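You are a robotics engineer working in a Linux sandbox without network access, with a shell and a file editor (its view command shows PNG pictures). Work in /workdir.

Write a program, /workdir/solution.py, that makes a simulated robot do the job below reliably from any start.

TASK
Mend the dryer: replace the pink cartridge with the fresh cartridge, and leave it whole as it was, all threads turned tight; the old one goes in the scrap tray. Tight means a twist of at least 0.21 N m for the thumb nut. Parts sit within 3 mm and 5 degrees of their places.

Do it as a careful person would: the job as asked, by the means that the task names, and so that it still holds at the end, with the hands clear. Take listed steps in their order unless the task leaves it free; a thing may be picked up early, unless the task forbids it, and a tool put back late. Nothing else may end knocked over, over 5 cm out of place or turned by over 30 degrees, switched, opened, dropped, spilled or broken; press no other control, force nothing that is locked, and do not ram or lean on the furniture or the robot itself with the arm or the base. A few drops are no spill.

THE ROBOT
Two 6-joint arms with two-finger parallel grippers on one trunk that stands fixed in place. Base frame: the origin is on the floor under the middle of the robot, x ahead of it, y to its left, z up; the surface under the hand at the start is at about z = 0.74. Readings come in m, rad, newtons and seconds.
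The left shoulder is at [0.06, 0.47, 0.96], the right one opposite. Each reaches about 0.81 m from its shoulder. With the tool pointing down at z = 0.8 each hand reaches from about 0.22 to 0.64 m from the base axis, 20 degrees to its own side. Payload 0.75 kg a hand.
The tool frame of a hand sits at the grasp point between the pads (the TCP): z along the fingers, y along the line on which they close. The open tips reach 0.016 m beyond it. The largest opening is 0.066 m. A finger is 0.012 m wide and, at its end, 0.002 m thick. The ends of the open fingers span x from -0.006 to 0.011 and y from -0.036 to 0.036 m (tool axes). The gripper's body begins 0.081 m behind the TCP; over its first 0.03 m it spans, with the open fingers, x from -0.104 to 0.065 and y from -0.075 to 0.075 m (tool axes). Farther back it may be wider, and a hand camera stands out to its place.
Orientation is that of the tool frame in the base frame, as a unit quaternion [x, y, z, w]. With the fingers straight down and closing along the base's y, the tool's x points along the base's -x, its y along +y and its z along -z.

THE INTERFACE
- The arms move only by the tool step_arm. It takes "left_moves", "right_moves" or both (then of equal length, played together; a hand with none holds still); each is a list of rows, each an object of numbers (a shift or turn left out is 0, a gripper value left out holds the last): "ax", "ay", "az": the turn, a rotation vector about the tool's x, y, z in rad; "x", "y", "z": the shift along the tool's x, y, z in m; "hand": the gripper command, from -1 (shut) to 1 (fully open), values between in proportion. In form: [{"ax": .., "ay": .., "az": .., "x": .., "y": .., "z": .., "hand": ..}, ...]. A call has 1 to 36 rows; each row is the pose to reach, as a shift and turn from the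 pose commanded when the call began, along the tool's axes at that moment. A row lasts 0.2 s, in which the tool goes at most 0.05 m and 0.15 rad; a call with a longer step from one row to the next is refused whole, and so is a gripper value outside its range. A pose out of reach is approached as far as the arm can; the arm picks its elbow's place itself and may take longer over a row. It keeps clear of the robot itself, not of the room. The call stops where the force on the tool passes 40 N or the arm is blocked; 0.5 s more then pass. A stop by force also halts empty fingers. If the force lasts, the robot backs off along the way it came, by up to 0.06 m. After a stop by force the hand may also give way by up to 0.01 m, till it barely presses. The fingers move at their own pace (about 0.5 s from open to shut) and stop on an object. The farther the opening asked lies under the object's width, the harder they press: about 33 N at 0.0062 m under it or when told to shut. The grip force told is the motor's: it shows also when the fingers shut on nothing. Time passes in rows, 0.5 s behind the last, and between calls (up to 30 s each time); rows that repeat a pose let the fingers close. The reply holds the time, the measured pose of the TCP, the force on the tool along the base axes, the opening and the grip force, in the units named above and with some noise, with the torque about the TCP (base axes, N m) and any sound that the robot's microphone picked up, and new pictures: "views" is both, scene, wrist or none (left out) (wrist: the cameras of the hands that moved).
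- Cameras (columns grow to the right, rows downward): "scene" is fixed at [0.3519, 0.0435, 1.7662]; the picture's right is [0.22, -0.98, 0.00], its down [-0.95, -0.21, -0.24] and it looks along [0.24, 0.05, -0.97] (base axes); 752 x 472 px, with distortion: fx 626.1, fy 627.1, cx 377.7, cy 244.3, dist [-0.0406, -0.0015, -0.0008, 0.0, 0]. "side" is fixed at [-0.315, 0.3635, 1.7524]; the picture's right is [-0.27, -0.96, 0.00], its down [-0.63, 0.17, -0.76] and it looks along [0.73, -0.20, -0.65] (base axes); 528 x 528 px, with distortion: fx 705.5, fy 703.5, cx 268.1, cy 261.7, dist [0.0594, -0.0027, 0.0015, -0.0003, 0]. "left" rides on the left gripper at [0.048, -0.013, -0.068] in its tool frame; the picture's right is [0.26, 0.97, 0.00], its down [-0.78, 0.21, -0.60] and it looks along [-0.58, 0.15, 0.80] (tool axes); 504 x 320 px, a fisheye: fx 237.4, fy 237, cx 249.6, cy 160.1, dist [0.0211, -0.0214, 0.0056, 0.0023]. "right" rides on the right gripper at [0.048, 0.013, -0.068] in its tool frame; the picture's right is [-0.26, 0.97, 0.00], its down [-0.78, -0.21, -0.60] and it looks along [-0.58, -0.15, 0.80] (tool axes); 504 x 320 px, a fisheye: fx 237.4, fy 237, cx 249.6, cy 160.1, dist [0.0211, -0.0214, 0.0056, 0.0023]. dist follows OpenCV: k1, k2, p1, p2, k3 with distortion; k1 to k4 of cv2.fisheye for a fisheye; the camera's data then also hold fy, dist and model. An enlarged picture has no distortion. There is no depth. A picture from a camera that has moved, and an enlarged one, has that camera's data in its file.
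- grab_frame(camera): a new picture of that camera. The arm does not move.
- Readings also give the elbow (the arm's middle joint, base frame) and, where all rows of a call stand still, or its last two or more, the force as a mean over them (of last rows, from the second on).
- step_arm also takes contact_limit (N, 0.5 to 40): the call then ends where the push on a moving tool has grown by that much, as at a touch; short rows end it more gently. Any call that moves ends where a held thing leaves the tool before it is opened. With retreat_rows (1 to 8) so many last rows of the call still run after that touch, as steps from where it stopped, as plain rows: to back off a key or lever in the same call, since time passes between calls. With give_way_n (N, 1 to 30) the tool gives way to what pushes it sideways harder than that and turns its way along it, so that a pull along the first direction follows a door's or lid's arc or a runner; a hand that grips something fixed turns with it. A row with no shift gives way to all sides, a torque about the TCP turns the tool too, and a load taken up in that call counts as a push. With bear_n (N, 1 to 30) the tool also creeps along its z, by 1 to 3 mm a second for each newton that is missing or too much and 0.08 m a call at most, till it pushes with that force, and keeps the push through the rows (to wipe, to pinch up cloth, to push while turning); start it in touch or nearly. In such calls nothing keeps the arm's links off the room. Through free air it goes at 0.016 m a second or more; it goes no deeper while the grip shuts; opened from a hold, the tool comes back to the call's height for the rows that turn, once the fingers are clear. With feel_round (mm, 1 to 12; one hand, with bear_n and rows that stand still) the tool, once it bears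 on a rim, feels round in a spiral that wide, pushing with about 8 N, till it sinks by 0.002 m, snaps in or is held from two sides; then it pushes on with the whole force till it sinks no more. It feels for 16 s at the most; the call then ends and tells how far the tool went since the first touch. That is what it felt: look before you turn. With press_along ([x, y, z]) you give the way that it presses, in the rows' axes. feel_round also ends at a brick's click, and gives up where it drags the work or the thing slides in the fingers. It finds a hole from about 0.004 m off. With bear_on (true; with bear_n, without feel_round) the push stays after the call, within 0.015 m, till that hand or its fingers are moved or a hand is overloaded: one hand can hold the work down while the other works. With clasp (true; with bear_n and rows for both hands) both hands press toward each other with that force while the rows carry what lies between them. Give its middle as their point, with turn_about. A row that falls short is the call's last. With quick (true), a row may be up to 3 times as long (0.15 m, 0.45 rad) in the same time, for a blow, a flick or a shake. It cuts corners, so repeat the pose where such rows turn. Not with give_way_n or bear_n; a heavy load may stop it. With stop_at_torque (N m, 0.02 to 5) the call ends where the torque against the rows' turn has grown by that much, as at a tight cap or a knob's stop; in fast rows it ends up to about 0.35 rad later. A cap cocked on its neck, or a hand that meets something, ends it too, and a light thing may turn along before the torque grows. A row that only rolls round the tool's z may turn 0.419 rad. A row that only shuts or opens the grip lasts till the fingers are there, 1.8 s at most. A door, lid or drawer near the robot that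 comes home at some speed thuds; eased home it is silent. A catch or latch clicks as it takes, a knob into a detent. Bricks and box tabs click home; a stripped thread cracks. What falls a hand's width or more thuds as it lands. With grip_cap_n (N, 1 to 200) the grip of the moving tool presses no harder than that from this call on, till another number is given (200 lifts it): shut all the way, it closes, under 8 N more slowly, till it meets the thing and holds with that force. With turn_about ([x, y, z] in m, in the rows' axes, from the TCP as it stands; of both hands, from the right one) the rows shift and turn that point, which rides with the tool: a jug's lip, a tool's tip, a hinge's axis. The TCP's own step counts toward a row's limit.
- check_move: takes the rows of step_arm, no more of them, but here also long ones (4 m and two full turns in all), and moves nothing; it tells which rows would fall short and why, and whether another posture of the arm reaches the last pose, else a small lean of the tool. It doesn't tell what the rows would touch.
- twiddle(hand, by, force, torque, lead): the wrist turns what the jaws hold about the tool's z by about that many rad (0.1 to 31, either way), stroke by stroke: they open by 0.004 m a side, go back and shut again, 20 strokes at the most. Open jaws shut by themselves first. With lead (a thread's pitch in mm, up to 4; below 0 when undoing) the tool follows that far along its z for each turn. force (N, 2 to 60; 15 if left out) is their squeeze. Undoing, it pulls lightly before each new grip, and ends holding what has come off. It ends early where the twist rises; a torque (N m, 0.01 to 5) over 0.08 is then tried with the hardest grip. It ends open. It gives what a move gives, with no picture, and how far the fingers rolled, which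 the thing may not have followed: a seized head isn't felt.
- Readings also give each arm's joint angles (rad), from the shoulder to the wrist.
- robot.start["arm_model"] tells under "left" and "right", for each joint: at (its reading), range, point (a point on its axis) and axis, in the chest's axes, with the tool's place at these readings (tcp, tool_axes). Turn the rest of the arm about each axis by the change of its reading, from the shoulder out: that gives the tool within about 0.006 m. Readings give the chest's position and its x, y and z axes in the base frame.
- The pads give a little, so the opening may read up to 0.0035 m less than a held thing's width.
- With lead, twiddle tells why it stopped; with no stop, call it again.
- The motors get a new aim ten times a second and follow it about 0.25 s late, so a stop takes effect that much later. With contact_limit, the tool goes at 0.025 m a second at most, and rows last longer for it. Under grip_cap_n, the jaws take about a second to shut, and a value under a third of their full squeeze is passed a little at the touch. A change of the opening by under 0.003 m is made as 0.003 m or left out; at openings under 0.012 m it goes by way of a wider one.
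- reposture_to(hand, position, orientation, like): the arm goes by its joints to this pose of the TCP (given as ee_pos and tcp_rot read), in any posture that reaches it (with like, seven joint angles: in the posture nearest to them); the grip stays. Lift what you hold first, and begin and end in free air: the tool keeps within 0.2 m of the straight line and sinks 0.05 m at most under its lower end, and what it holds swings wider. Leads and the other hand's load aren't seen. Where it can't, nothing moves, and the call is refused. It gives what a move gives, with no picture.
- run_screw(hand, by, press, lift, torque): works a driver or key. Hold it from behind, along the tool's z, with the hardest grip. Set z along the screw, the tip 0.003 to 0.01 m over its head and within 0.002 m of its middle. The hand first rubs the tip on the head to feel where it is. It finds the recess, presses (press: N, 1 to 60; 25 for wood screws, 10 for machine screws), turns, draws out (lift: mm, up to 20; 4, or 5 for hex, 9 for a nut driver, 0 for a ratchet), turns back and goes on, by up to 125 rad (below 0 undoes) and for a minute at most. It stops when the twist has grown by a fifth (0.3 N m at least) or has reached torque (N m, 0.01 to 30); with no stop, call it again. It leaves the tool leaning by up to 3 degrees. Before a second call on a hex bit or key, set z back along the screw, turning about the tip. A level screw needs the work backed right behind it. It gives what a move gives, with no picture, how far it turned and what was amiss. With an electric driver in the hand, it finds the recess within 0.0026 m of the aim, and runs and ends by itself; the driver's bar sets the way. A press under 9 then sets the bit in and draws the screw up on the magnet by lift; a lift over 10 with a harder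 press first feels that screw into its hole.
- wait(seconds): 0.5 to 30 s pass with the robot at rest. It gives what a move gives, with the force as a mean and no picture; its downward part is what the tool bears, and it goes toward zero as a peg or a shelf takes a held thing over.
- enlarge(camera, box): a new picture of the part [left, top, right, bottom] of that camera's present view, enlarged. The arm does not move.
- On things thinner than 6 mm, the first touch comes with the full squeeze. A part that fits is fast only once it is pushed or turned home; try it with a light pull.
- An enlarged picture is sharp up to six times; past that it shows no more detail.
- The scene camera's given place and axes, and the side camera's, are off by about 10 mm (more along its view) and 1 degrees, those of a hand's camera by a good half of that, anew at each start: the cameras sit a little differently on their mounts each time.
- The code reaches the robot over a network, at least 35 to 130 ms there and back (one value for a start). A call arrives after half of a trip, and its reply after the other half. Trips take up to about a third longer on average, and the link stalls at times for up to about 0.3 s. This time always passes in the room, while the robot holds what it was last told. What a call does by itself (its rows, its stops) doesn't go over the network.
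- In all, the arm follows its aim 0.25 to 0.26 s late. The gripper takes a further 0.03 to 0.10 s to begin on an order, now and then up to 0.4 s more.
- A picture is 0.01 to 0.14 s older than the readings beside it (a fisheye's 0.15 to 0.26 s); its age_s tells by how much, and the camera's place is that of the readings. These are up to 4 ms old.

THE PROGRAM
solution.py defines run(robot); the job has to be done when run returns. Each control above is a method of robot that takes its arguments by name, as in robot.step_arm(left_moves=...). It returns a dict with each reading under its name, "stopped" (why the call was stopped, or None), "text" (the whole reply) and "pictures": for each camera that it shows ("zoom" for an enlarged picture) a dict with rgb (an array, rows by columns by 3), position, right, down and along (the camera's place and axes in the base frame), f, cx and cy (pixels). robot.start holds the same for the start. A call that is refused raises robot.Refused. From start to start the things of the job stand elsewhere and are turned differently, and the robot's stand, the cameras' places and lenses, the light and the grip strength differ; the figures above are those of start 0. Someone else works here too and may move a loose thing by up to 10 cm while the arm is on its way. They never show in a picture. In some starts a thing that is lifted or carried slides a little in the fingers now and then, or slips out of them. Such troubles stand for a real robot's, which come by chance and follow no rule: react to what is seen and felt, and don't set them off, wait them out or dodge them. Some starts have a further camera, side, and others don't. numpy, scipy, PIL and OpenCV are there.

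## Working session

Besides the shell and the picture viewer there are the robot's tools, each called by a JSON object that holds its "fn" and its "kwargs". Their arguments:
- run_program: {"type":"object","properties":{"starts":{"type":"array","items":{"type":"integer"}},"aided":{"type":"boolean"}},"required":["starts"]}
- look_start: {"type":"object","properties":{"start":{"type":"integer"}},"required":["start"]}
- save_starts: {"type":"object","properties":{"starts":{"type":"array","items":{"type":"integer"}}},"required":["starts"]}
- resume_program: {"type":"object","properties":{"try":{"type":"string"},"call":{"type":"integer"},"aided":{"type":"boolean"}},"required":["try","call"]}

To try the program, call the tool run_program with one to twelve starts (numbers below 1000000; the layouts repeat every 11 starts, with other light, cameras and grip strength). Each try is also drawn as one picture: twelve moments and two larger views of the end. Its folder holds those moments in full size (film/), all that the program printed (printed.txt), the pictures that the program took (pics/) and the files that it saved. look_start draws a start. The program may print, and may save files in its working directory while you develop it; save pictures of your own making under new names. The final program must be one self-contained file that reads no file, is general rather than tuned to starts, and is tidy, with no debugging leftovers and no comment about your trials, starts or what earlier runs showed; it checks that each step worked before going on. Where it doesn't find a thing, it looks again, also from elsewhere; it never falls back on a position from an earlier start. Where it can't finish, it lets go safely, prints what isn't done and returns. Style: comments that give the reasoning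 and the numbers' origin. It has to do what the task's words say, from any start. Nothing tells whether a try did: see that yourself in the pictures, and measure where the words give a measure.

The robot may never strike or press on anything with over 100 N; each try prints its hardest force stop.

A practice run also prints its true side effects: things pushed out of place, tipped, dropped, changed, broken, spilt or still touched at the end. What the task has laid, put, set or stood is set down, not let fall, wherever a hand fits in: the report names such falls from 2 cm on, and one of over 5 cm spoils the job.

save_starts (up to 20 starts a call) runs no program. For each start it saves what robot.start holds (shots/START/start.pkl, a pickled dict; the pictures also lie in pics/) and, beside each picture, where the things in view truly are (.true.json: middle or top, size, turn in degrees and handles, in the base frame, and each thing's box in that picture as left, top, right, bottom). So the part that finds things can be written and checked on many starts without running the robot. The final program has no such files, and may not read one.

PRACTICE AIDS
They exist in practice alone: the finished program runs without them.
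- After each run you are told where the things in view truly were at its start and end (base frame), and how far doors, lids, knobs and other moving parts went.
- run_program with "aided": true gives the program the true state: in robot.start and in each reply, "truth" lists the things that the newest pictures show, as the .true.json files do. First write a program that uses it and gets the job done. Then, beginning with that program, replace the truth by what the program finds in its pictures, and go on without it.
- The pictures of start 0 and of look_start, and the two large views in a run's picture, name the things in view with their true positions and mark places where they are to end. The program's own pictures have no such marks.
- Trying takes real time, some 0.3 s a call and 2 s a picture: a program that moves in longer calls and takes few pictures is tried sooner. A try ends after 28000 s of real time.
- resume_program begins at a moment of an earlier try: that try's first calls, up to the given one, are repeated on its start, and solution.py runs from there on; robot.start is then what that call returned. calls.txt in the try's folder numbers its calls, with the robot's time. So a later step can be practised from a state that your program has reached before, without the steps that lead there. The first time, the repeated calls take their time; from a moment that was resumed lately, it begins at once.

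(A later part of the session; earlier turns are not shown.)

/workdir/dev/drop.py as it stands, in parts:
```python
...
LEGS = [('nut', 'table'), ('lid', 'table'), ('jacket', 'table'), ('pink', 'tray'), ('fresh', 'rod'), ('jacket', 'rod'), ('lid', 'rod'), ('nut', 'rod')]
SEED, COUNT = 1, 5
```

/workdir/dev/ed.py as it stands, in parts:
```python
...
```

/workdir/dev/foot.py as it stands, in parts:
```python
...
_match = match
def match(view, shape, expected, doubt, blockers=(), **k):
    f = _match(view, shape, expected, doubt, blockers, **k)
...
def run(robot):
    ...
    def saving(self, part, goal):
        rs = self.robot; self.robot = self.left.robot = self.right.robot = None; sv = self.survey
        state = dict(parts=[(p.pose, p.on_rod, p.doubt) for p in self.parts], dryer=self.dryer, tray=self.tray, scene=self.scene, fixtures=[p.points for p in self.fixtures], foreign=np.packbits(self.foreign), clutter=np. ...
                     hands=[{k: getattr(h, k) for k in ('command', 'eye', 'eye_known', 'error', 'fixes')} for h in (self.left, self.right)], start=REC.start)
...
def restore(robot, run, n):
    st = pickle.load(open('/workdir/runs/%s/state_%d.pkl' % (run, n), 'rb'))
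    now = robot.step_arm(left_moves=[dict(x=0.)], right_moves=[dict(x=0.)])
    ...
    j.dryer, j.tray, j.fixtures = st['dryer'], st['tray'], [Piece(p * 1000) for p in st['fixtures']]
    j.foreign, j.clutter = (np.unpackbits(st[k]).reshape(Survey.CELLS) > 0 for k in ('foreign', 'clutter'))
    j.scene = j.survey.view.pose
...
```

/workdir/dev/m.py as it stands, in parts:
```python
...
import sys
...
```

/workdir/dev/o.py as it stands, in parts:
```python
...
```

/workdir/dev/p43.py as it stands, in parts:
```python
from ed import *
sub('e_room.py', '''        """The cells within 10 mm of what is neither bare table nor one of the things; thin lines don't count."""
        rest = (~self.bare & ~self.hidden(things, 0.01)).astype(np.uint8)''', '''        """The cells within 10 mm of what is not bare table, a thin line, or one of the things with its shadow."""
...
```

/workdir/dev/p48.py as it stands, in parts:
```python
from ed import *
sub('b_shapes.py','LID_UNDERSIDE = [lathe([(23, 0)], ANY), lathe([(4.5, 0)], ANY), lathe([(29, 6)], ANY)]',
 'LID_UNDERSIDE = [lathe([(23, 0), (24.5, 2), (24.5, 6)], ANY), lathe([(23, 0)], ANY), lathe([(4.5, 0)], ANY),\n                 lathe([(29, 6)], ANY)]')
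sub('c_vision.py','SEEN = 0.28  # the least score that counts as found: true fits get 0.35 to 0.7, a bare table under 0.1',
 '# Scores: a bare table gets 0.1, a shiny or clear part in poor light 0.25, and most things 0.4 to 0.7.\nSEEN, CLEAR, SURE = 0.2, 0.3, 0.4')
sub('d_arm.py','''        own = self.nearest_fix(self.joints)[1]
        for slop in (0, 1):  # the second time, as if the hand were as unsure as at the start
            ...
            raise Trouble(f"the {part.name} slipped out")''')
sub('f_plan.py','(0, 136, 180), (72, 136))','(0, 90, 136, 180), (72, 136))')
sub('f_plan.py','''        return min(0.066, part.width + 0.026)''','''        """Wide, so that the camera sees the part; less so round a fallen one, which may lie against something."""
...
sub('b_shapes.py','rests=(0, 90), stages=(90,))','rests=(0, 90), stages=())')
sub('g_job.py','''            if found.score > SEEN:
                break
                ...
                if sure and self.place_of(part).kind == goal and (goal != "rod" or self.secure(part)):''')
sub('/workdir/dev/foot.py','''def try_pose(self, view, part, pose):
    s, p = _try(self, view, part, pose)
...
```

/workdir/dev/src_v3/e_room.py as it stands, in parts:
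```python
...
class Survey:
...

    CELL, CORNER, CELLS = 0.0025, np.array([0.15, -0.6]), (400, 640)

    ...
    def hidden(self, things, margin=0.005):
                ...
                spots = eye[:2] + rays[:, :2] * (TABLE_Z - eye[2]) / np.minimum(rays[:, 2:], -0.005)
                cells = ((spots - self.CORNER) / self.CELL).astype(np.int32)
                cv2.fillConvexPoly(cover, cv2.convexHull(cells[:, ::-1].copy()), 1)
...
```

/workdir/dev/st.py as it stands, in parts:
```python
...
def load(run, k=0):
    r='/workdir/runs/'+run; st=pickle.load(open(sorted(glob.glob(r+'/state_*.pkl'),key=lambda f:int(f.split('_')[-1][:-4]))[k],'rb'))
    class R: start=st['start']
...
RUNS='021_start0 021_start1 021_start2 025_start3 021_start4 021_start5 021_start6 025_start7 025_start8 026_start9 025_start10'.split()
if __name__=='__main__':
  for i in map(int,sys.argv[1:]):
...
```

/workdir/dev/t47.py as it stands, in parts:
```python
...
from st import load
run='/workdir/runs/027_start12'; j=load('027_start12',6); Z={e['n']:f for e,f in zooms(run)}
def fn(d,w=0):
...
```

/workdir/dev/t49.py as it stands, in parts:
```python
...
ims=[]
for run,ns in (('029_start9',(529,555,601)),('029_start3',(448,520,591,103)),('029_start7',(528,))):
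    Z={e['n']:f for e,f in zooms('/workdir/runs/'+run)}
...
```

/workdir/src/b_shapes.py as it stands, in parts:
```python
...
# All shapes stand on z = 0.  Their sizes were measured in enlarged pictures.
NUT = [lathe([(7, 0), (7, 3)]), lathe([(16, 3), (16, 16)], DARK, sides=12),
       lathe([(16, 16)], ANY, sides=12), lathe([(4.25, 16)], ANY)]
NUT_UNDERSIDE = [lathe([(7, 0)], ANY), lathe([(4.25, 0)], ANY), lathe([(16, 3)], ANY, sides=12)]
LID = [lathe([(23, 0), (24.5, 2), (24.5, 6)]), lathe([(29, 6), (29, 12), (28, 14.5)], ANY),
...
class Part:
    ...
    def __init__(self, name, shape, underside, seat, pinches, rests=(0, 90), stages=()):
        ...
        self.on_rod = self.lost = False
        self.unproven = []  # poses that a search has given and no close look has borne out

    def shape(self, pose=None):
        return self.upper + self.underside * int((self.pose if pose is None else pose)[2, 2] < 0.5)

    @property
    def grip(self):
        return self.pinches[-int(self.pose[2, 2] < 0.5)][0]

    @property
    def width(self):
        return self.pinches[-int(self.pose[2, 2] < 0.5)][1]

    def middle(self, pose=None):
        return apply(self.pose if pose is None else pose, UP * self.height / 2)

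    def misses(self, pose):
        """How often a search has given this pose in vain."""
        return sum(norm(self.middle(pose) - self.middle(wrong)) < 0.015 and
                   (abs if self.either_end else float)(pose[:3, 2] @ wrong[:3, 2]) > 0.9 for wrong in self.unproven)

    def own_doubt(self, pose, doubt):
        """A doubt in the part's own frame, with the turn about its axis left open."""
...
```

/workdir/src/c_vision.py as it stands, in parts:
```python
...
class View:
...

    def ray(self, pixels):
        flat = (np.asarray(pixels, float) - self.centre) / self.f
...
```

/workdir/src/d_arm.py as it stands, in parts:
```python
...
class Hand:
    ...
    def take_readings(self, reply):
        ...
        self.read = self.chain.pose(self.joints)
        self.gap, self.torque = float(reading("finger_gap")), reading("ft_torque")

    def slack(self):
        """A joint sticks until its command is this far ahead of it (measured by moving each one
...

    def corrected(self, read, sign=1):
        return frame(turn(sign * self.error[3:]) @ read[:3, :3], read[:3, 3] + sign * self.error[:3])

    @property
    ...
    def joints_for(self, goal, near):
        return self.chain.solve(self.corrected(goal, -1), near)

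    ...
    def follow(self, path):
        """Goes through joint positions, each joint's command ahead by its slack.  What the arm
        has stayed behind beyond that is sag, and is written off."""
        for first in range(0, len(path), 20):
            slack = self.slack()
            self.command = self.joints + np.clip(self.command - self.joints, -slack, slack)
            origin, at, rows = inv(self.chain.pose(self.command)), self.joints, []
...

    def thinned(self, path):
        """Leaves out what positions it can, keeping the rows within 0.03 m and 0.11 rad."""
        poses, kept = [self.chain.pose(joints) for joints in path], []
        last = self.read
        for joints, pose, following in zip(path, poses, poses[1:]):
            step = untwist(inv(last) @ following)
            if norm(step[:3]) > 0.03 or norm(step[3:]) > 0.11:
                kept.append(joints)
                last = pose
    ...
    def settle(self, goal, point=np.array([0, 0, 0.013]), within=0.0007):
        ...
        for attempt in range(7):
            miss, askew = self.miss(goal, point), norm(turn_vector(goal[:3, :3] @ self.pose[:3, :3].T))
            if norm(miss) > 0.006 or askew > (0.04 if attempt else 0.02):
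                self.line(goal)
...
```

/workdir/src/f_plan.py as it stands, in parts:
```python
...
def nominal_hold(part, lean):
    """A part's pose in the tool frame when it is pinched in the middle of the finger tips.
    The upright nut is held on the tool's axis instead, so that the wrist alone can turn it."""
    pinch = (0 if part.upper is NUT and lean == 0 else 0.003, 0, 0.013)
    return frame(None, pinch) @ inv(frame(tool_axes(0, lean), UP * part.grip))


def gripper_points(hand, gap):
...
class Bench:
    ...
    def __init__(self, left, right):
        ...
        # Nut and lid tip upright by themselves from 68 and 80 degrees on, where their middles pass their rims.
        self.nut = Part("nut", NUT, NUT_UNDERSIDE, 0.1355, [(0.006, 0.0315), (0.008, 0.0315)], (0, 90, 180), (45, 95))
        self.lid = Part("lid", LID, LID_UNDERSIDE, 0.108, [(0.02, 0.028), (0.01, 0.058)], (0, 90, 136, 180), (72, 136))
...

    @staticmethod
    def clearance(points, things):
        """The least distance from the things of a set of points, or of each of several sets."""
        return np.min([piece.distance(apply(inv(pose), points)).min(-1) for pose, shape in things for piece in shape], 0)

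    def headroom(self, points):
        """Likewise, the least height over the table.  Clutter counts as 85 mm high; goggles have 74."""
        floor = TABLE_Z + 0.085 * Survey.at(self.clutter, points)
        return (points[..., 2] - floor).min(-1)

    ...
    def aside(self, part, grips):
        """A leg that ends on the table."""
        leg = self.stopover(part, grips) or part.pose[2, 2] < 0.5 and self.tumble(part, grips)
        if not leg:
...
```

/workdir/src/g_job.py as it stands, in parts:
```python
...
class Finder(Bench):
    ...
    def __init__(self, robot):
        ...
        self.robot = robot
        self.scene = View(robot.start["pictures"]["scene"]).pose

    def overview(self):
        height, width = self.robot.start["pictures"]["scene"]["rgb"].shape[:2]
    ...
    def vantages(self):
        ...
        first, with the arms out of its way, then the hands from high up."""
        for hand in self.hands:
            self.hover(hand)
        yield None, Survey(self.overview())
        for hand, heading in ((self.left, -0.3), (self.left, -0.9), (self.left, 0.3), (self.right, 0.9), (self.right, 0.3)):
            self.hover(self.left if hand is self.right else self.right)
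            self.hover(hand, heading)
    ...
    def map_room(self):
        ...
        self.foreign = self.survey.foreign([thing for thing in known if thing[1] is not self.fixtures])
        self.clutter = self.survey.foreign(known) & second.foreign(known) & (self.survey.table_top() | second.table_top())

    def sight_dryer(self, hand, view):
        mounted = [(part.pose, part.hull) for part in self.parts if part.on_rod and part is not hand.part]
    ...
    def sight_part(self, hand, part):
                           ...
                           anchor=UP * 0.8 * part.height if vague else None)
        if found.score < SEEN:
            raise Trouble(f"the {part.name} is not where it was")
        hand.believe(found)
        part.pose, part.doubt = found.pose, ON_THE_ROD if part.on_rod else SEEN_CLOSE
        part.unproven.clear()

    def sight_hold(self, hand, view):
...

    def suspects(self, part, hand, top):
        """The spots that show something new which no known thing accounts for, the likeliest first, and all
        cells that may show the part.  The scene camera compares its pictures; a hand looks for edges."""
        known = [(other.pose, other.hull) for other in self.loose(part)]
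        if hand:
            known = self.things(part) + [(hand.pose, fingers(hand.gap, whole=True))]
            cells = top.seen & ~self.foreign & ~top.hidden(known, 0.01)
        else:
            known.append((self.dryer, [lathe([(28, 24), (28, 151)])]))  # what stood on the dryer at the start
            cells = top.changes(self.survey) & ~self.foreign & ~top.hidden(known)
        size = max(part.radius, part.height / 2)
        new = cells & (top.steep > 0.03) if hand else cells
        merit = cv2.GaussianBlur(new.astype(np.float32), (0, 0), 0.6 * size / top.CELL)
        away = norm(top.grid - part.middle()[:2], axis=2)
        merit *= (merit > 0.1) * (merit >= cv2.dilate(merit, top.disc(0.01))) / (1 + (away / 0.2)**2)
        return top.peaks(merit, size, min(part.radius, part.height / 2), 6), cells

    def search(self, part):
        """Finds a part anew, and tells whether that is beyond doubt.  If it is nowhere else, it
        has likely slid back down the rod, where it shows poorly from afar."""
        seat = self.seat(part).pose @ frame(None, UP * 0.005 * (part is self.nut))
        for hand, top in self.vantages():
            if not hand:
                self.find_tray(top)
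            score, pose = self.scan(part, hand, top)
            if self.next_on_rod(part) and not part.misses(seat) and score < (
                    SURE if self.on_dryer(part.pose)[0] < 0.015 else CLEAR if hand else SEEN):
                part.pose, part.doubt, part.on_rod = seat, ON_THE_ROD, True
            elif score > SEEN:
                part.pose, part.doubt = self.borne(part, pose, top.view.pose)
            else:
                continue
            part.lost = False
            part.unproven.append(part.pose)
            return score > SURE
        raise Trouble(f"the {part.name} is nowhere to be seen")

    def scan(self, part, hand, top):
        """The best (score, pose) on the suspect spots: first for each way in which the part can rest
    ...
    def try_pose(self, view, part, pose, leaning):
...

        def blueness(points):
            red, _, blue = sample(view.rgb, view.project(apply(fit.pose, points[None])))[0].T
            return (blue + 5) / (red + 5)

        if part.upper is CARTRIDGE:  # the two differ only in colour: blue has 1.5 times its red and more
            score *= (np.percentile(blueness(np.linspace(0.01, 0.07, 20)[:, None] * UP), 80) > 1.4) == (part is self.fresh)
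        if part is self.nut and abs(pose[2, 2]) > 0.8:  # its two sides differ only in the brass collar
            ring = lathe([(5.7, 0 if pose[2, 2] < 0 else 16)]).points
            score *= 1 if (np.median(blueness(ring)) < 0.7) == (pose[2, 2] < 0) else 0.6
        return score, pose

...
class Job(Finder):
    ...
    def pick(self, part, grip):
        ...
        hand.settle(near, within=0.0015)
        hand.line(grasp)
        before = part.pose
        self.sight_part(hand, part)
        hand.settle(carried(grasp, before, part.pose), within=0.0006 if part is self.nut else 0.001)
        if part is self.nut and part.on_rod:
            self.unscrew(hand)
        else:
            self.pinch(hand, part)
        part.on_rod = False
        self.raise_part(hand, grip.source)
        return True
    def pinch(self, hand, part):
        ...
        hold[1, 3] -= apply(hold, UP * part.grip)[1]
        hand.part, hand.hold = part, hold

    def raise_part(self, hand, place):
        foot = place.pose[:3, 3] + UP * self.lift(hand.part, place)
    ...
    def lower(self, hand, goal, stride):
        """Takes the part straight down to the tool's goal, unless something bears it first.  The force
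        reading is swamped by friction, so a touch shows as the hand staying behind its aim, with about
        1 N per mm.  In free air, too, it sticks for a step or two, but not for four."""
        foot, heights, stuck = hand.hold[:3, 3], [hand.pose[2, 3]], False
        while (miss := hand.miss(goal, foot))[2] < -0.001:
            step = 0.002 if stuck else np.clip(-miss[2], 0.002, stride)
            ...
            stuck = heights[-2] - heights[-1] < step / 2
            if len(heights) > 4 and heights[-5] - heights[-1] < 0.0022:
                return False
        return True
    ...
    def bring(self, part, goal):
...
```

View /workdir/pics/m.png

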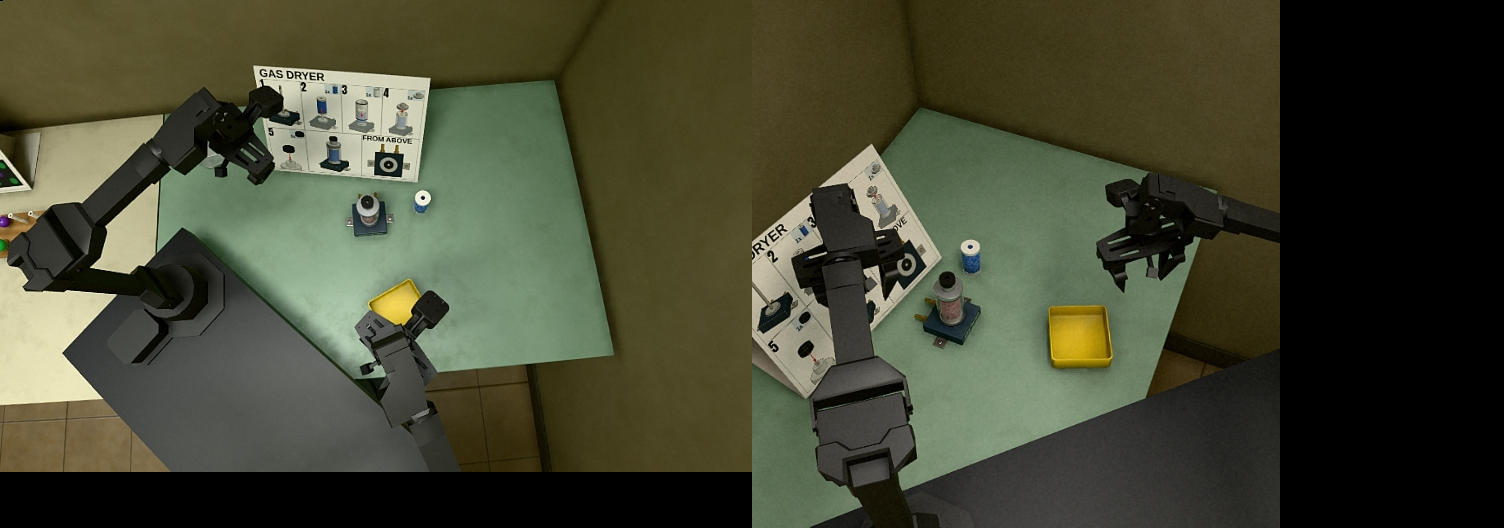

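```bash
cd /workdir/dev && python3 o.py 029_start10 486 600 | grep "sight_part\|not where" | cut -c1-150;  python3 o.py 029_start10 222 262 | cut -c1-150; python3 o.py 029_start9 165 196 | grep sight | cut -c1-150; python3 m.py 029_start10 216 227 482
```

```text
[493] sight_part jacket [-182.4 -249.2 21.4] tilt 79.4 err [7.2 -4.4 -4.6 -0.7 0.1 -1.5] {0.73 0.26 0.32}
[496] sight_part jacket [-182.4 -248.8 21.7] tilt 79.4 err [8.6 -11.8 -34.8 -3. -1.6 -0.6] {0.19 0.26}
[507] sight_part jacket [-184.9 -247.8 21.6] tilt 79.3 err [12.7 -18. -35.6 -0.3 -1.4 -0.5] {0.30 0.33}
[527] sight_part jacket [-104.1 -209.8 29.7] tilt 94.5 err [3.7 -1.9 3.4 2.2 0.5 -0.2] {0.21 0.31}
Trying again: the jacket is not where it was {0.17 0.19}
[548] sight_part jacket [-181.9 -241.2 35.6] tilt 92.1 err [14.1 -9.3 -19. -2.8 -3.2 -1.7] {0.23 0.28}
[552] sight_part jacket [-182.2 -241.1 35.3] tilt 92.1 err [22.7 -15.2 -14.8 -0.7 2.6 -2.8] {0.33}
[572] sight_part jacket [-178.3 -246.1 23.7] tilt 78.8 err [18.8 -13.6 -29.2 -4.5 -0.5 -3.1] {0.22 0.31}
Trying again: the jacket is not where it was {0.05 0.17}
Trying again: the jacket is not where it was {0.13 0.16}
[222] TRUE [246. 450. 768.] tilt 90
[222] plan -> Leg(3.96 left lean -48 table[340. 440. 740.]) (11s)
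[222 t343] pick jacket left lean -48
[227] sight_part jacket [-311.5 205.6 26.2] tilt 89.0 err [2.2 -4.7 1.4 0.5 0.5 0.6] {0.36}
[231] sight_part jacket [-311.5 205.7 26.2] tilt 89.0 err [2.1 -4.9 1.7 0.1 -0.1 0.8] {0.38}
[236] sight_hold+ pinch [3.5 0.2 12.7] tilt [42.5 -0.1] gap 53.8 {0.39 0.39}
[236 t388] set_down L table[340. 440. 740.]
[240] sight_hold+ pinch [3.3 -0. 12.7] tilt [42. -0.2] gap 53.8 {0.38 0.38}
[244] lower+ foot [-182.9 179.9 13.4] tilt [0.5 0.] dz 2.7 lat 0.3
[253] lower- foot [-181. 179.5 -1.7] tilt [-0.2 0.3] dz 3.1 3.5 3.0 2.7 2.4 0.1 0.1 0.1 0.1 lat 1.6 0.8 0.9 1.2 0.7 0.6 0.5 0.5 0.5
[258] sight_part jacket [-181.2 179.4 -0.] tilt 0.0 err [2.5 -5.2 3.1 1.4 0.4 0.8] {0.44}
[258 t423] bring pink tray
[258] plan -> Leg(0.10 left lean 0 tray[382.3 31.4 744.])
[258 t423] pick pink left lean 0
[261] sight_part pink [-0.6 0.3 32.1] tilt 0.0 err [0.6 -1.6 -0.4 1.1 0.9 0.2] {0.60 0.53}
[169] sight_part jacket [-94.6 5.7 27.9] tilt 90.0 err [-1.5 -2.5 -14.9 -1.5 1.7 2.2] {0.36}
[174] sight_part jacket [-94.3 5.6 27.7] tilt 90.0 err [-5.1 -0.4 -10. -3.8 1.4 2.3] {0.41}
[180] sight_hold+ pinch [4. -0.1 11.8] tilt [-42.9 -0.7] gap 54.5 {0.33 0.34}
[184] sight_hold+ pinch [2.4 -0.3 9.5] tilt [-43.7 -0.6] gap 54.5 {0.49}
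```

```bash
cd /workdir/dev && cat > p51.py <<'E'
from ed import *
sub('b_shapes.py','NUT = [lathe([(7, 0), (7, 3)]),','NUT = [lathe([(8.8, 0), (8.8, 3)]),')
sub('b_shapes.py','NUT_UNDERSIDE = [lathe([(7, 0)], ANY), lathe([(4.25, 0)], ANY), lathe([(16, 3)], ANY, sides=12)]',
 'NUT_UNDERSIDE = [lathe([(8.8, 0), (8.8, 3)], ANY), lathe([(4.7, 0)], ANY), lathe([(16, 3)], ANY, sides=12)]')
sub('b_shapes.py','''        return self.upper + self.underside * int((self.pose if pose is None else pose)[2, 2] < 0.5)

    @property
    def grip(self):
        return self.pinches[-int(self.pose[2, 2] < 0.5)][0]

    @property
    def width(self):
        return self.pinches[-int(self.pose[2, 2] < 0.5)][1]
''','''        return self.upper + self.underside * int((self.pose if pose is None else pose)[2, 2] < 0.5)

    @property
    def fallen(self):
        return bool(self.pose[2, 2] < 0.5)

    @property
    def grip(self):
        return self.pinches[-self.fallen][0]

    @property
    def width(self):
        return self.pinches[-self.fallen][1]
''')
between('b_shapes.py','    def misses(self','    def own_doubt','''    def misses(self, pose):
        """How often a search has given this pose in vain; the same spot with another axis counts half."""
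        return sum(1 if (abs if self.either_end else float)(pose[:3, 2] @ wrong[:3, 2]) > 0.9 else 0.5
                   for wrong in self.unproven if norm(self.middle(pose) - self.middle(wrong)) < 0.025)

''')
sub('b_shapes.py','no close look has borne out','no grip has borne out')
sub('c_vision.py','''    def ray(self, pixels):''','''    def blueness(self, points):
        """Blue over red at points of the camera's frame; 5 grey levels steady it in the dark."""
        red, _, blue = sample(self.rgb, self.project(points[None]))[0].T
        return (blue + 5) / (red + 5)

    def ray(self, pixels):''')
sub('c_vision.py','''def match(view, shape''','''def collar_agrees(view, pose):
    """Whether the nut's brass collar shows at its foot and not at its top, as far as those are in sight.
    Brass has under a fifth as much blue as red; the black knob has half, even in warm light."""
    rings = lathe([(6.7, 1), (6.7, 18)]).points
    rings = rings[~NUT[1].hides(rings, inv(pose)[:3, 3], 0)]
    return np.mean((view.blueness(apply(pose, rings)) < 0.35) == (rings[:, 2] < 0.01)) > 0.65


def match(view, shape''')
sub('d_arm.py','''        self.gap, self.torque = float(reading("finger_gap")), reading("ft_torque")
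''','''        self.gap, self.torque = float(reading("finger_gap")), reading("ft_torque")
        self.borne = reading("ft_force")[2]  # friction alone makes this up to 5 N
''')
sub('d_arm.py','''        has stayed behind beyond that is sag, and is written off."""
''','''        has stayed behind beyond that is sag, and is written off."""
        path = [joints for a, b in zip([self.joints] + path, path)
                for joints in np.linspace(a, b, int(self.rows_apart(self.chain.pose(a), self.chain.pose(b)) / 1.15) + 2)[1:]]
''')
sub('d_arm.py','''    def thinned(self, path):
        """Leaves out what positions it can, keeping the rows within 0.03 m and 0.11 rad."""
''','''    @staticmethod
    def rows_apart(a, b):
        """In rows of 0.03 m and 0.11 rad, which leaves room for the slack within the robot's limits."""
        step = untwist(inv(a) @ b)
        return max(norm(step[:3]) / 0.03, norm(step[3:]) / 0.11)

    def thinned(self, path):
        """Leaves out what positions it can."""
''')
sub('d_arm.py','''            step = untwist(inv(last) @ following)
            if norm(step[:3]) > 0.03 or norm(step[3:]) > 0.11:
''','''            if self.rows_apart(last, following) > 1:
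''')
sub('e_room.py','np.array([0.15, -0.6]), (400, 640)','np.array([0.05, -0.6]), (440, 700)')
sub('e_room.py','''                cells = ((spots - self.CORNER) / self.CELL).astype(np.int32)''','''                cells = ((spots.clip(-20, 20) - self.CORNER) / self.CELL).astype(np.int32)''')
sub('f_plan.py','''    The upright nut is held on the tool's axis instead, so that the wrist alone can turn it."""
    pinch = (0 if part.upper is NUT and lean == 0 else 0.003, 0, 0.013)
    return frame(None, pinch) @ inv(frame(tool_axes(0, lean), UP * part.grip))''','''    The upright nut is held on the tool's axis instead, so that the wrist alone can turn it.
    A fallen part is taken up to 4 mm nearer the hand, to keep the tips off the table."""
    pinch = (0 if part.upper is NUT and lean == 0 else 0.003, 0, 0.013)
    height = part.grip + 0.004 * np.cos(lean) * part.fallen
    return frame(None, pinch) @ inv(frame(tool_axes(0, lean), UP * height))''')
sub('f_plan.py','(0.008, 0.0315)]','(0.0085, 0.0315)]')
sub('f_plan.py','or part.pose[2, 2] < 0.5 and self.tumble','or part.fallen and self.tumble')
sub('g_job.py','''        for hand, heading in ((self.left, -0.3), (self.left, -0.9), (self.left, 0.3), (self.right, 0.9), (self.right, 0.3)):
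''','''        for hand, heading in ([(self.left, heading) for heading in (-0.3, -0.9, 0.3, 0.9)]
                              + [(self.right, heading) for heading in (0.9, 0.3)]):
''')
sub('g_job.py','''        self.scene = View(robot.start["pictures"]["scene"]).pose
''','''        self.scene = View(robot.start["pictures"]["scene"]).pose
        self.covered = None  # the cells that the parts hid in the first survey
''')
sub('g_job.py','''(self.survey.table_top() | second.table_top())
''','''(self.survey.table_top() | second.table_top())
        self.covered = self.survey.hidden([(part.pose, part.hull) for part in self.parts], 0.01)
''')
sub('g_job.py','''        if found.score < SEEN:
            raise Trouble(f"the {part.name} is not where it was")
''','''        if found.score < SEEN + 0.05 * bool(part.unproven) or norm(found.error[:3]) > 0.025:
            raise Trouble(f"the {part.name} is not where it was")
        if part is self.nut and not collar_agrees(view, inv(hand.corrected(hand.read, found.error) @ hand.eye) @ found.pose):
            raise Trouble("the nut lies the other way round")
''')
sub('d_arm.py','''    def corrected(self, read, sign=1):
        return frame(turn(sign * self.error[3:]) @ read[:3, :3], read[:3, 3] + sign * self.error[:3])
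''','''    def corrected(self, read, error=None):
        error = self.error if error is None else error
        return frame(turn(error[3:]) @ read[:3, :3], read[:3, 3] + error[:3])
''')
sub('d_arm.py','self.corrected(goal, -1)','self.corrected(goal, -self.error)')
sub('g_job.py','''        part.unproven.clear()
''','')
sub('g_job.py','''        hand.part, hand.hold = part, hold
''','''        hand.part, hand.hold = part, hold
        part.unproven.clear()
''')
between('g_job.py','    def suspects(self','    def scan(self','''    def suspects(self, part, hand, top):
        """The spots that show something new which no known thing accounts for, the likeliest first, and how
        likely each cell is to show the part.  New is what differs from the first survey or, where that has
        no bare table to compare with, what has edges."""
        known = self.things(part) + ([(hand.pose, fingers(hand.gap, whole=True))] if hand else [])
        changed = np.zeros(top.CELLS, bool) if hand else top.changes(self.survey) & ~self.covered
        unknown = top.seen if hand else self.covered
        cells = ((changed | unknown) & ~top.hidden(known, 0.01 if hand else 0.005)) * np.where(self.foreign, 0.35 * (not hand), 1)
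        size = max(part.radius, part.height / 2)
        merit = cv2.GaussianBlur((cells * (changed | (top.steep > 0.03))).astype(np.float32), (0, 0), 0.6 * size / top.CELL)
        away = norm(top.grid - part.middle()[:2], axis=2)
        merit *= (merit > 0.1) * (merit >= cv2.dilate(merit, top.disc(0.01))) / (1 + (away / 0.3)**2)
        return top.peaks(merit, size, min(part.radius, part.height / 2), 6), cells

    def search(self, part):
        """Finds a part anew, and tells whether that is beyond doubt.  If it was lost over the rod or
        shows nowhere else, it has likely slid back down the rod, where it shows poorly from afar."""
        seat, best = self.seat(part).pose @ frame(None, UP * 0.005 * (part is self.nut)), (0.0, None)
        for hand, top in self.vantages():
            if not hand:
                self.find_tray(top)
            score, pose = self.scan(part, hand, top)
            if score > best[0]:
                best = score, self.borne(part, pose, top.view.pose)
            if (self.next_on_rod(part) and not part.misses(seat)
                    and best[0] < (SURE if self.on_dryer(part.pose)[0] < 0.015 else SEEN)):
                best = CLEAR, (seat, ON_THE_ROD)
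            if best[0] >= CLEAR:
                break
        if best[0] < SEEN / 2:
            raise Trouble(f"the {part.name} is nowhere to be seen")
        part.pose, part.doubt = best[1]
        part.lost, part.on_rod = False, part.pose is seat
        part.unproven.append(part.pose)
        return best[0] > SURE

''')
between('g_job.py','''
        def blueness(points):''','        return score, pose','''        if part.upper is CARTRIDGE:  # the two differ only in colour: blue has 1.5 times its red and more
            blueness = view.blueness(apply(fit.pose, np.linspace(0.01, 0.07, 20)[:, None] * UP))
            score *= (np.percentile(blueness, 80) > 1.4) == (part is self.fresh)
        if part is self.nut and not collar_agrees(view, fit.pose):
            score *= 0.5
''')
sub('g_job.py','''        hand.line(grasp)
        before = part.pose
        self.sight_part(hand, part)
        hand.settle(carried(grasp, before, part.pose), within=0.0006 if part is self.nut else 0.001)
''','''        hand.line(grasp)
        for _ in range(3):
            if hand.borne > 7 and not part.on_rod:  # the finger tips are on the table
                grasp = moved(grasp, UP * (hand.pose[2, 3] - grasp[2, 3] + 0.002))
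                hand.relax()
                hand.line(grasp)
        before = part.pose
        self.sight_part(hand, part)
        hand.settle(carried(grasp, before, part.pose), within=0.0006 if part is self.nut else 0.001)
''')
sub('d_arm.py','''            miss, askew = self.miss(goal, point), norm(turn_vector(goal[:3, :3] @ self.pose[:3, :3].T))
''','''            if self.borne > 10:  # something bears the hand, and it would only drag on that
                goal = moved(goal, UP * (0.002 - self.miss(goal, point)[2]).clip(0))
            miss, askew = self.miss(goal, point), norm(turn_vector(goal[:3, :3] @ self.pose[:3, :3].T))
''')
sub('g_job.py','''        """Takes the part straight down to the tool's goal, unless something bears it first.  The force
        reading is swamped by friction, so a touch shows as the hand staying behind its aim, with about
        1 N per mm.  In free air, too, it sticks for a step or two, but not for four."""
        foot, heights, stuck = hand.hold[:3, 3], [hand.pose[2, 3]], False
''','''        """Takes the part straight down to the tool's goal, unless something bears it first.  Friction
        hides a light touch in the force reading, but the hand stays behind its aim, with about
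        1 N per mm.  In free air, too, it sticks for a step or two, but not for four."""
        foot, heights, stuck, free = hand.hold[:3, 3], [hand.pose[2, 3]], False, max(0, hand.borne)
''')
sub('g_job.py','''            if len(heights) > 4 and heights[-5] - heights[-1] < 0.0022:
''','''            if len(heights) > 4 and heights[-5] - heights[-1] < 0.0022 or stuck and hand.borne > free + 14:
''')
sub('g_job.py','''what is in doubt is put in place anew
''','''what is in doubt is put in place anew
            fixes = [len(hand.fixes) for hand in self.hands]
''')
sub('g_job.py','''                for hand in self.hands:
                    self.get_clear(hand, part)
''','''                for hand, count in zip(self.hands, fixes):
                    self.get_clear(hand, part)
                    del hand.fixes[count:]  # they may stem from a false sighting
''')
sub('/workdir/dev/foot.py',"clutter=np.packbits(self.clutter),","clutter=np.packbits(self.clutter), covered=np.packbits(self.covered),")
sub('/workdir/dev/foot.py',"j.foreign, j.clutter = (np.unpackbits(st[k]).reshape(Survey.CELLS) > 0 for k in ('foreign', 'clutter'))","j.foreign, j.clutter, j.covered = (np.unpackbits(st[k]).reshape(Survey.CELLS) > 0 for k in ('foreign', 'clutter', 'covered'))")
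E
python3 p51.py && cat > t52.py <<'E'
# replay searches offline on saved pictures: t52.py run call part-index
from st import *
def replay(run,n,verbose=True):
    r='/workdir/runs/'+run; ks=sorted(int(f.split('_')[-1][:-4]) for f in glob.glob(r+'/state_*.pkl')); k=max(i for i,v in enumerate(ks) if v<n)
    j=load(run,k); part=[j.nut,j.lid,j.jacket,j.pink,j.fresh,j.jacket,j.lid,j.nut,j.pink][k]; part.on_rod=False
    Z=[(e,f) for e,f in zooms(r) if e['kw']['camera']=='scene']; full=[(e,f) for e,f in Z if e['kw']['box'][2]-e['kw']['box'][0]>700 and e['n']<n][-1]
    top=Survey(View(loadpic(full[1]),j.survey.view.pose)); j.find_tray(top); spots,cells=j.suspects(part,None,top)
    print(run,n,part.name,[(s[:2]*1e3).round().astype(int).tolist() for s in spots]); return j,part,top,cells
if __name__=='__main__':
    ims=[]
    for run,n in (('029_start10',486),('029_start3',118+10),('029_start7',274),('027_start12',446)):
        j,part,top,cells=replay(run,n); im=top.rgb.astype(np.uint8).copy(); im[...,0]=np.maximum(im[...,0],cells*255); ims.append(im[::-1,::-1])
    tile(ims,2)
    for run,ns in (('029_start9',((529,447,436),(601,368,507))),('029_start3',((448,329,377),(520,345,440),(103,604,281)))):
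        j=load(run,7); Z={e['n']:f for e,f in zooms('/workdir/runs/'+run)}
        for n,x,y in ns:
            view=View(loadpic(Z[n]),j.survey.view.pose); res=[]
            for tilt in j.nut.rests:
                for h in np.arange(24 if 1<tilt<2 else 1)*np.pi/12:
                    s,p=j.try_pose(view,j.nut,j.nut.resting(np.array([x/1e3,y/1e3,.74]),tilt,h),False); res.append((round(s,2),round(np.degrees(tilt)),round(np.degrees(h))))
            print(run,n,sorted(res)[::-1][:6])
E
OMP_NUM_THREADS=1 python3 t52.py | sed 's/np.float64//g'
```

```text
029_start10 486 jacket [[472, 354], [404, 66], [599, 261], [416, 249], [370, 836], [312, 889]]
029_start3 128 lid [[358, 471], [624, 298], [427, -408], [101, 735]]
029_start7 274 fresh cartridge [[602, 194], [489, 10], [430, -31], [636, 314], [479, 447], [374, 376]]
027_start12 446 lid [[487, 397], [574, 318], [682, 488], [559, 458], [650, 567], [381, 308]]
029_start9 529 [((0.56), 0, 0), ((0.21), 180, 0), ((0.16), 90, 285), ((0.13), 90, 195), ((0.09), 90, 330), ((0.09), 90, 315)]
029_start9 601 [((0.55), 90, 285), ((0.55), 90, 270), ((0.54), 90, 255), ((0.5), 90, 300), ((0.43), 90, 240), ((0.28), 0, 0)]
029_start3 448 [((0.58), 180, 0), ((0.31), 0, 0), ((0.2), 90, 240), ((0.2), 90, 210), ((0.19), 90, 285), ((0.19), 90, 255)]
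029_start3 520 [((0.4), 90, 105), ((0.4), 90, 90), ((0.38), 90, 75), ((0.36), 90, 120), ((0.29), 90, 60), ((0.22), 90, 285)]
029_start3 103 [((0.57), 0, 0), ((0.23), 180, 0), ((0.19), 90, 180), ((0.17), 90, 285), ((0.16), 90, 120), ((0.14), 90, 270)]
```

View /workdir/pics/m.png

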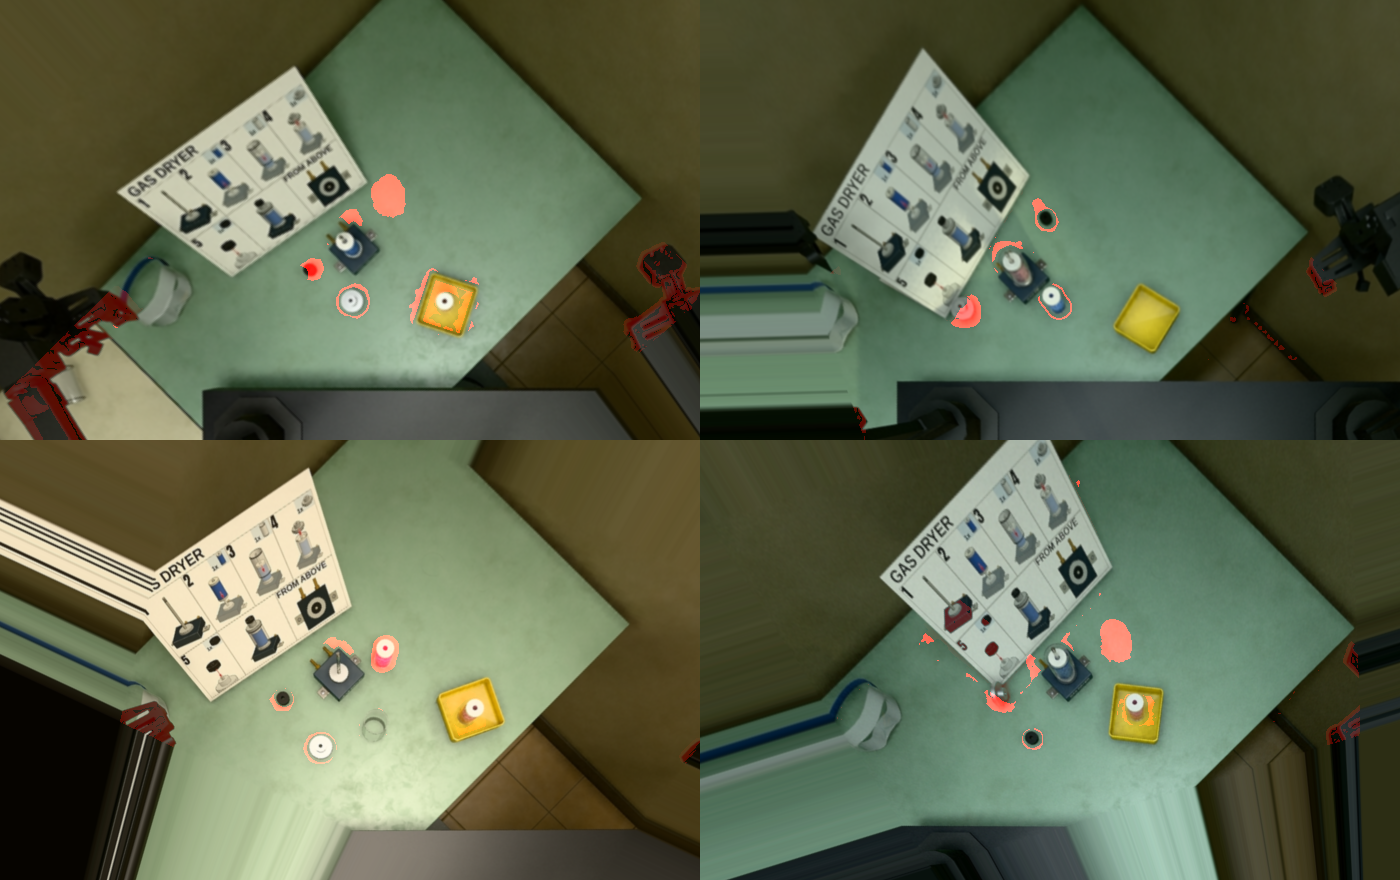

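```bash
cd /workdir/dev && python3 - <<'E'
from ed import *
sub('g_job.py','''        known = self.things(part) + ([(hand.pose, fingers(hand.gap, whole=True))] if hand else [])
''','''        known = self.things(part) + [(hand.pose, fingers(hand.gap, whole=True))] if hand else self.things(part)[:-1]
''')
sub('/workdir/dev/drop.py',"SEED, COUNT = 1, 5","SEED, COUNT = 2, 6")
E
OMP_NUM_THREADS=1 python3 t52.py | head -4; ./mk.sh drop.py
```

```text
029_start10 486 jacket [[472, 354], [404, 66], [599, 261], [416, 249], [380, 858], [326, 892]]
029_start3 128 lid [[358, 471], [624, 298], [528, 432], [659, 380], [442, 563], [671, 417]]
029_start7 274 fresh cartridge [[602, 194], [489, 10], [430, -31], [636, 314], [479, 447], [374, 376]]
027_start12 446 lid [[487, 397], [581, 318], [648, 286], [689, 483], [559, 458], [650, 567]]
```

{"fn": "run_program", "kwargs": {"starts": [3,4,6,8], "aided": true}}

```text
start 3: the program ran to its end; ended at 853 s after 375 calls; force stops 3, the hardest at 48 N; side effects: dryer jacket was dropped, not set down; dryer lid was dropped, not set down; dryer fresh was dropped, not set down; picture: runs/030_start3/film.png
truly, at the start (base frame, m): fresh cartridge middle [0.384, 0.252, 0.777], turned -173.0 degrees; clear jacket middle [0.45, 0.334, 0.809], turned -45.0 degrees; dryer lid middle [0.45, 0.334, 0.862], turned -45.0 degrees; thumb nut middle [0.45, 0.334, 0.884], turned -45.0 degrees; pink cartridge middle [0.45, 0.334, 0.808], turned -45.0 degrees; gel tray top [0.346, 0.027, 0.744], turned -31.0 degrees; leaflet middle [0.581, 0.511, 0.873], turned -30.0 degrees
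truly, at the end (base frame, m): fresh cartridge middle [0.371, 0.282, 0.759], turned -49.0 degrees; clear jacket middle [0.371, 0.433, 0.785], turned -17.0 degrees; dryer lid middle [0.587, 0.22, 0.754], turned -117.0 degrees; thumb nut middle [0.655, 0.339, 0.748], turned 42.0 degrees; pink cartridge middle [0.354, 0.032, 0.781], turned -113.0 degrees; gel tray top [0.346, 0.027, 0.744], turned -31.0 degrees; leaflet middle [0.581, 0.511, 0.873], turned -30.0 degrees; scrap tray middle [0.346, 0.027, 0.757], turned -31.0 degrees
Trying again: the jacket slipped out
Trying again: the fresh cartridge slipped out
Trying again: the left arm was stopped: stopped in row 3 (left hand): the arm was blocked (hand on something outside); the commanded pose is now the measured one
Trying again: the left arm was stopped: stopped in row 3 (left hand): the force on the tool passed its limit at 40 N (the readings are from after the stop); the commanded pose is now the measured one
Trying again: the left arm was stopped: stopped in row 3 (left hand): the arm was blocked (hand on something outside); the commanded pose is now the measured one
Trying again: the left arm was stopped: stopped in row 3 (left hand): the force on the tool passed its limit at 40 N (the readings are from after the stop); the commanded pose is now the measured one
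Trying again: the left arm was stopped: stopped in row 5 (left hand): the force on the tool passed its limit at 48 N (the readings are from after the stop); the commanded pose is now the measured one
Not done: harness: too many searches
cpu 370

start 4: the program ran to its end; ended at 714 s after 422 calls; force stops 0; side effects: none; picture: runs/030_start4/film.png
truly, at the start (base frame, m): fresh cartridge middle [0.48, 0.187, 0.777], turned -4.0 degrees; clear jacket middle [0.486, 0.299, 0.809], turned -45.0 degrees; dryer lid middle [0.486, 0.299, 0.862], turned -45.0 degrees; thumb nut middle [0.486, 0.299, 0.884], turned -45.0 degrees; pink cartridge middle [0.486, 0.299, 0.808], turned -45.0 degrees; gel tray top [0.504, -0.008, 0.744], turned -64.0 degrees
truly, at the end (base frame, m): fresh cartridge middle [0.486, 0.299, 0.808], turned 9.0 degrees; clear jacket middle [0.205, 0.315, 0.767], turned 5.0 degrees; dryer lid middle [0.42, 0.539, 0.754], turned -12.0 degrees; thumb nut middle [0.385, 0.417, 0.748], turned 148.0 degrees; pink cartridge middle [0.494, 0.013, 0.781], turned -70.0 degrees; gel tray top [0.504, -0.009, 0.744], turned -64.0 degrees; safety goggles middle [0.38, 0.801, 0.777], turned -30.0 degrees
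Trying again: the fresh cartridge is not where it was
Trying again: the jacket slipped out
Trying again: no hand can take the jacket where it has to go
Trying again: no hand can take the jacket where it has to go
Trying again: no hand can take the jacket where it has to go
Trying again: no hand can take the jacket where it has to go
Trying again: no hand can take the jacket where it has to go
Not done: harness: too many searches
cpu 218

start 6: the program ran to its end; ended at 1247 s after 724 calls; force stops 0; side effects: none; picture: runs/030_start6/film.png
truly, at the start (base frame, m): fresh cartridge middle [0.598, 0.15, 0.777], turned -13.0 degrees; clear jacket middle [0.486, 0.299, 0.809], turned -45.0 degrees; dryer lid middle [0.486, 0.299, 0.862], turned -45.0 degrees; thumb nut middle [0.486, 0.299, 0.884], turned -45.0 degrees; pink cartridge middle [0.486, 0.299, 0.808], turned -45.0 degrees; gel tray top [0.518, -0.041, 0.744], turned -74.0 degrees; scrap tray middle [0.518, -0.041, 0.757], turned -74.0 degrees
truly, at the end (base frame, m): fresh cartridge middle [0.486, 0.299, 0.808], turned -5.0 degrees; clear jacket middle [0.486, 0.299, 0.809], turned -29.0 degrees; dryer lid middle [0.486, 0.299, 0.862], turned 153.0 degrees; thumb nut middle [0.228, 0.096, 0.748], turned 74.0 degrees; pink cartridge middle [0.505, -0.024, 0.781], turned -71.0 degrees; gel tray top [0.518, -0.041, 0.744], turned -74.0 degrees; safety goggles middle [0.38, 0.801, 0.777], turned -30.0 degrees; leaflet middle [0.599, 0.446, 0.873], turned -35.0 degrees
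Trying again: the lid slipped out
Trying again: the lid is not where it was
Trying again: the nut is not where it was
Trying again: the nut slipped out
Trying again: no hand can take the nut where it has to go
Trying again: no hand can take the nut where it has to go
Trying again: no hand can take the nut where it has to go
Not done: harness: too many searches
cpu 369

start 8: the program ran to its end; ended at 1222 s after 768 calls; force stops 0; side effects: dryer lid was dropped, not set down; dryer jacket was dropped, not set down; picture: runs/030_start8/film.png
truly, at the start (base frame, m): fresh cartridge middle [0.6, 0.137, 0.777], turned 135.0 degrees; clear jacket middle [0.521, 0.264, 0.809], turned -45.0 degrees; dryer lid middle [0.521, 0.264, 0.862], turned -45.0 degrees; thumb nut middle [0.521, 0.264, 0.884], turned -45.0 degrees; pink cartridge middle [0.521, 0.264, 0.808], turned -45.0 degrees; gel tray top [0.404, 0.055, 0.744], turned -47.0 degrees; scrap tray middle [0.404, 0.055, 0.757], turned -47.0 degrees
truly, at the end (base frame, m): fresh cartridge middle [0.521, 0.264, 0.808], turned -171.0 degrees; clear jacket middle [0.521, 0.263, 0.809], turned 40.0 degrees; dryer lid middle [0.522, 0.264, 0.862], turned -179.0 degrees; thumb nut middle [0.521, 0.264, 0.884], turned 26.0 degrees; pink cartridge middle [0.398, 0.052, 0.781], turned -117.0 degrees; gel tray top [0.405, 0.054, 0.744], turned -47.0 degrees; safety goggles middle [0.415, 0.766, 0.777], turned -30.0 degrees
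Trying again: the lid slipped out
Trying again: the jacket slipped out
Trying again: the fresh cartridge slipped out
Trying again: the jacket slipped out
Trying again: the lid slipped out
Trying again: the nut slipped out
cpu 272
```

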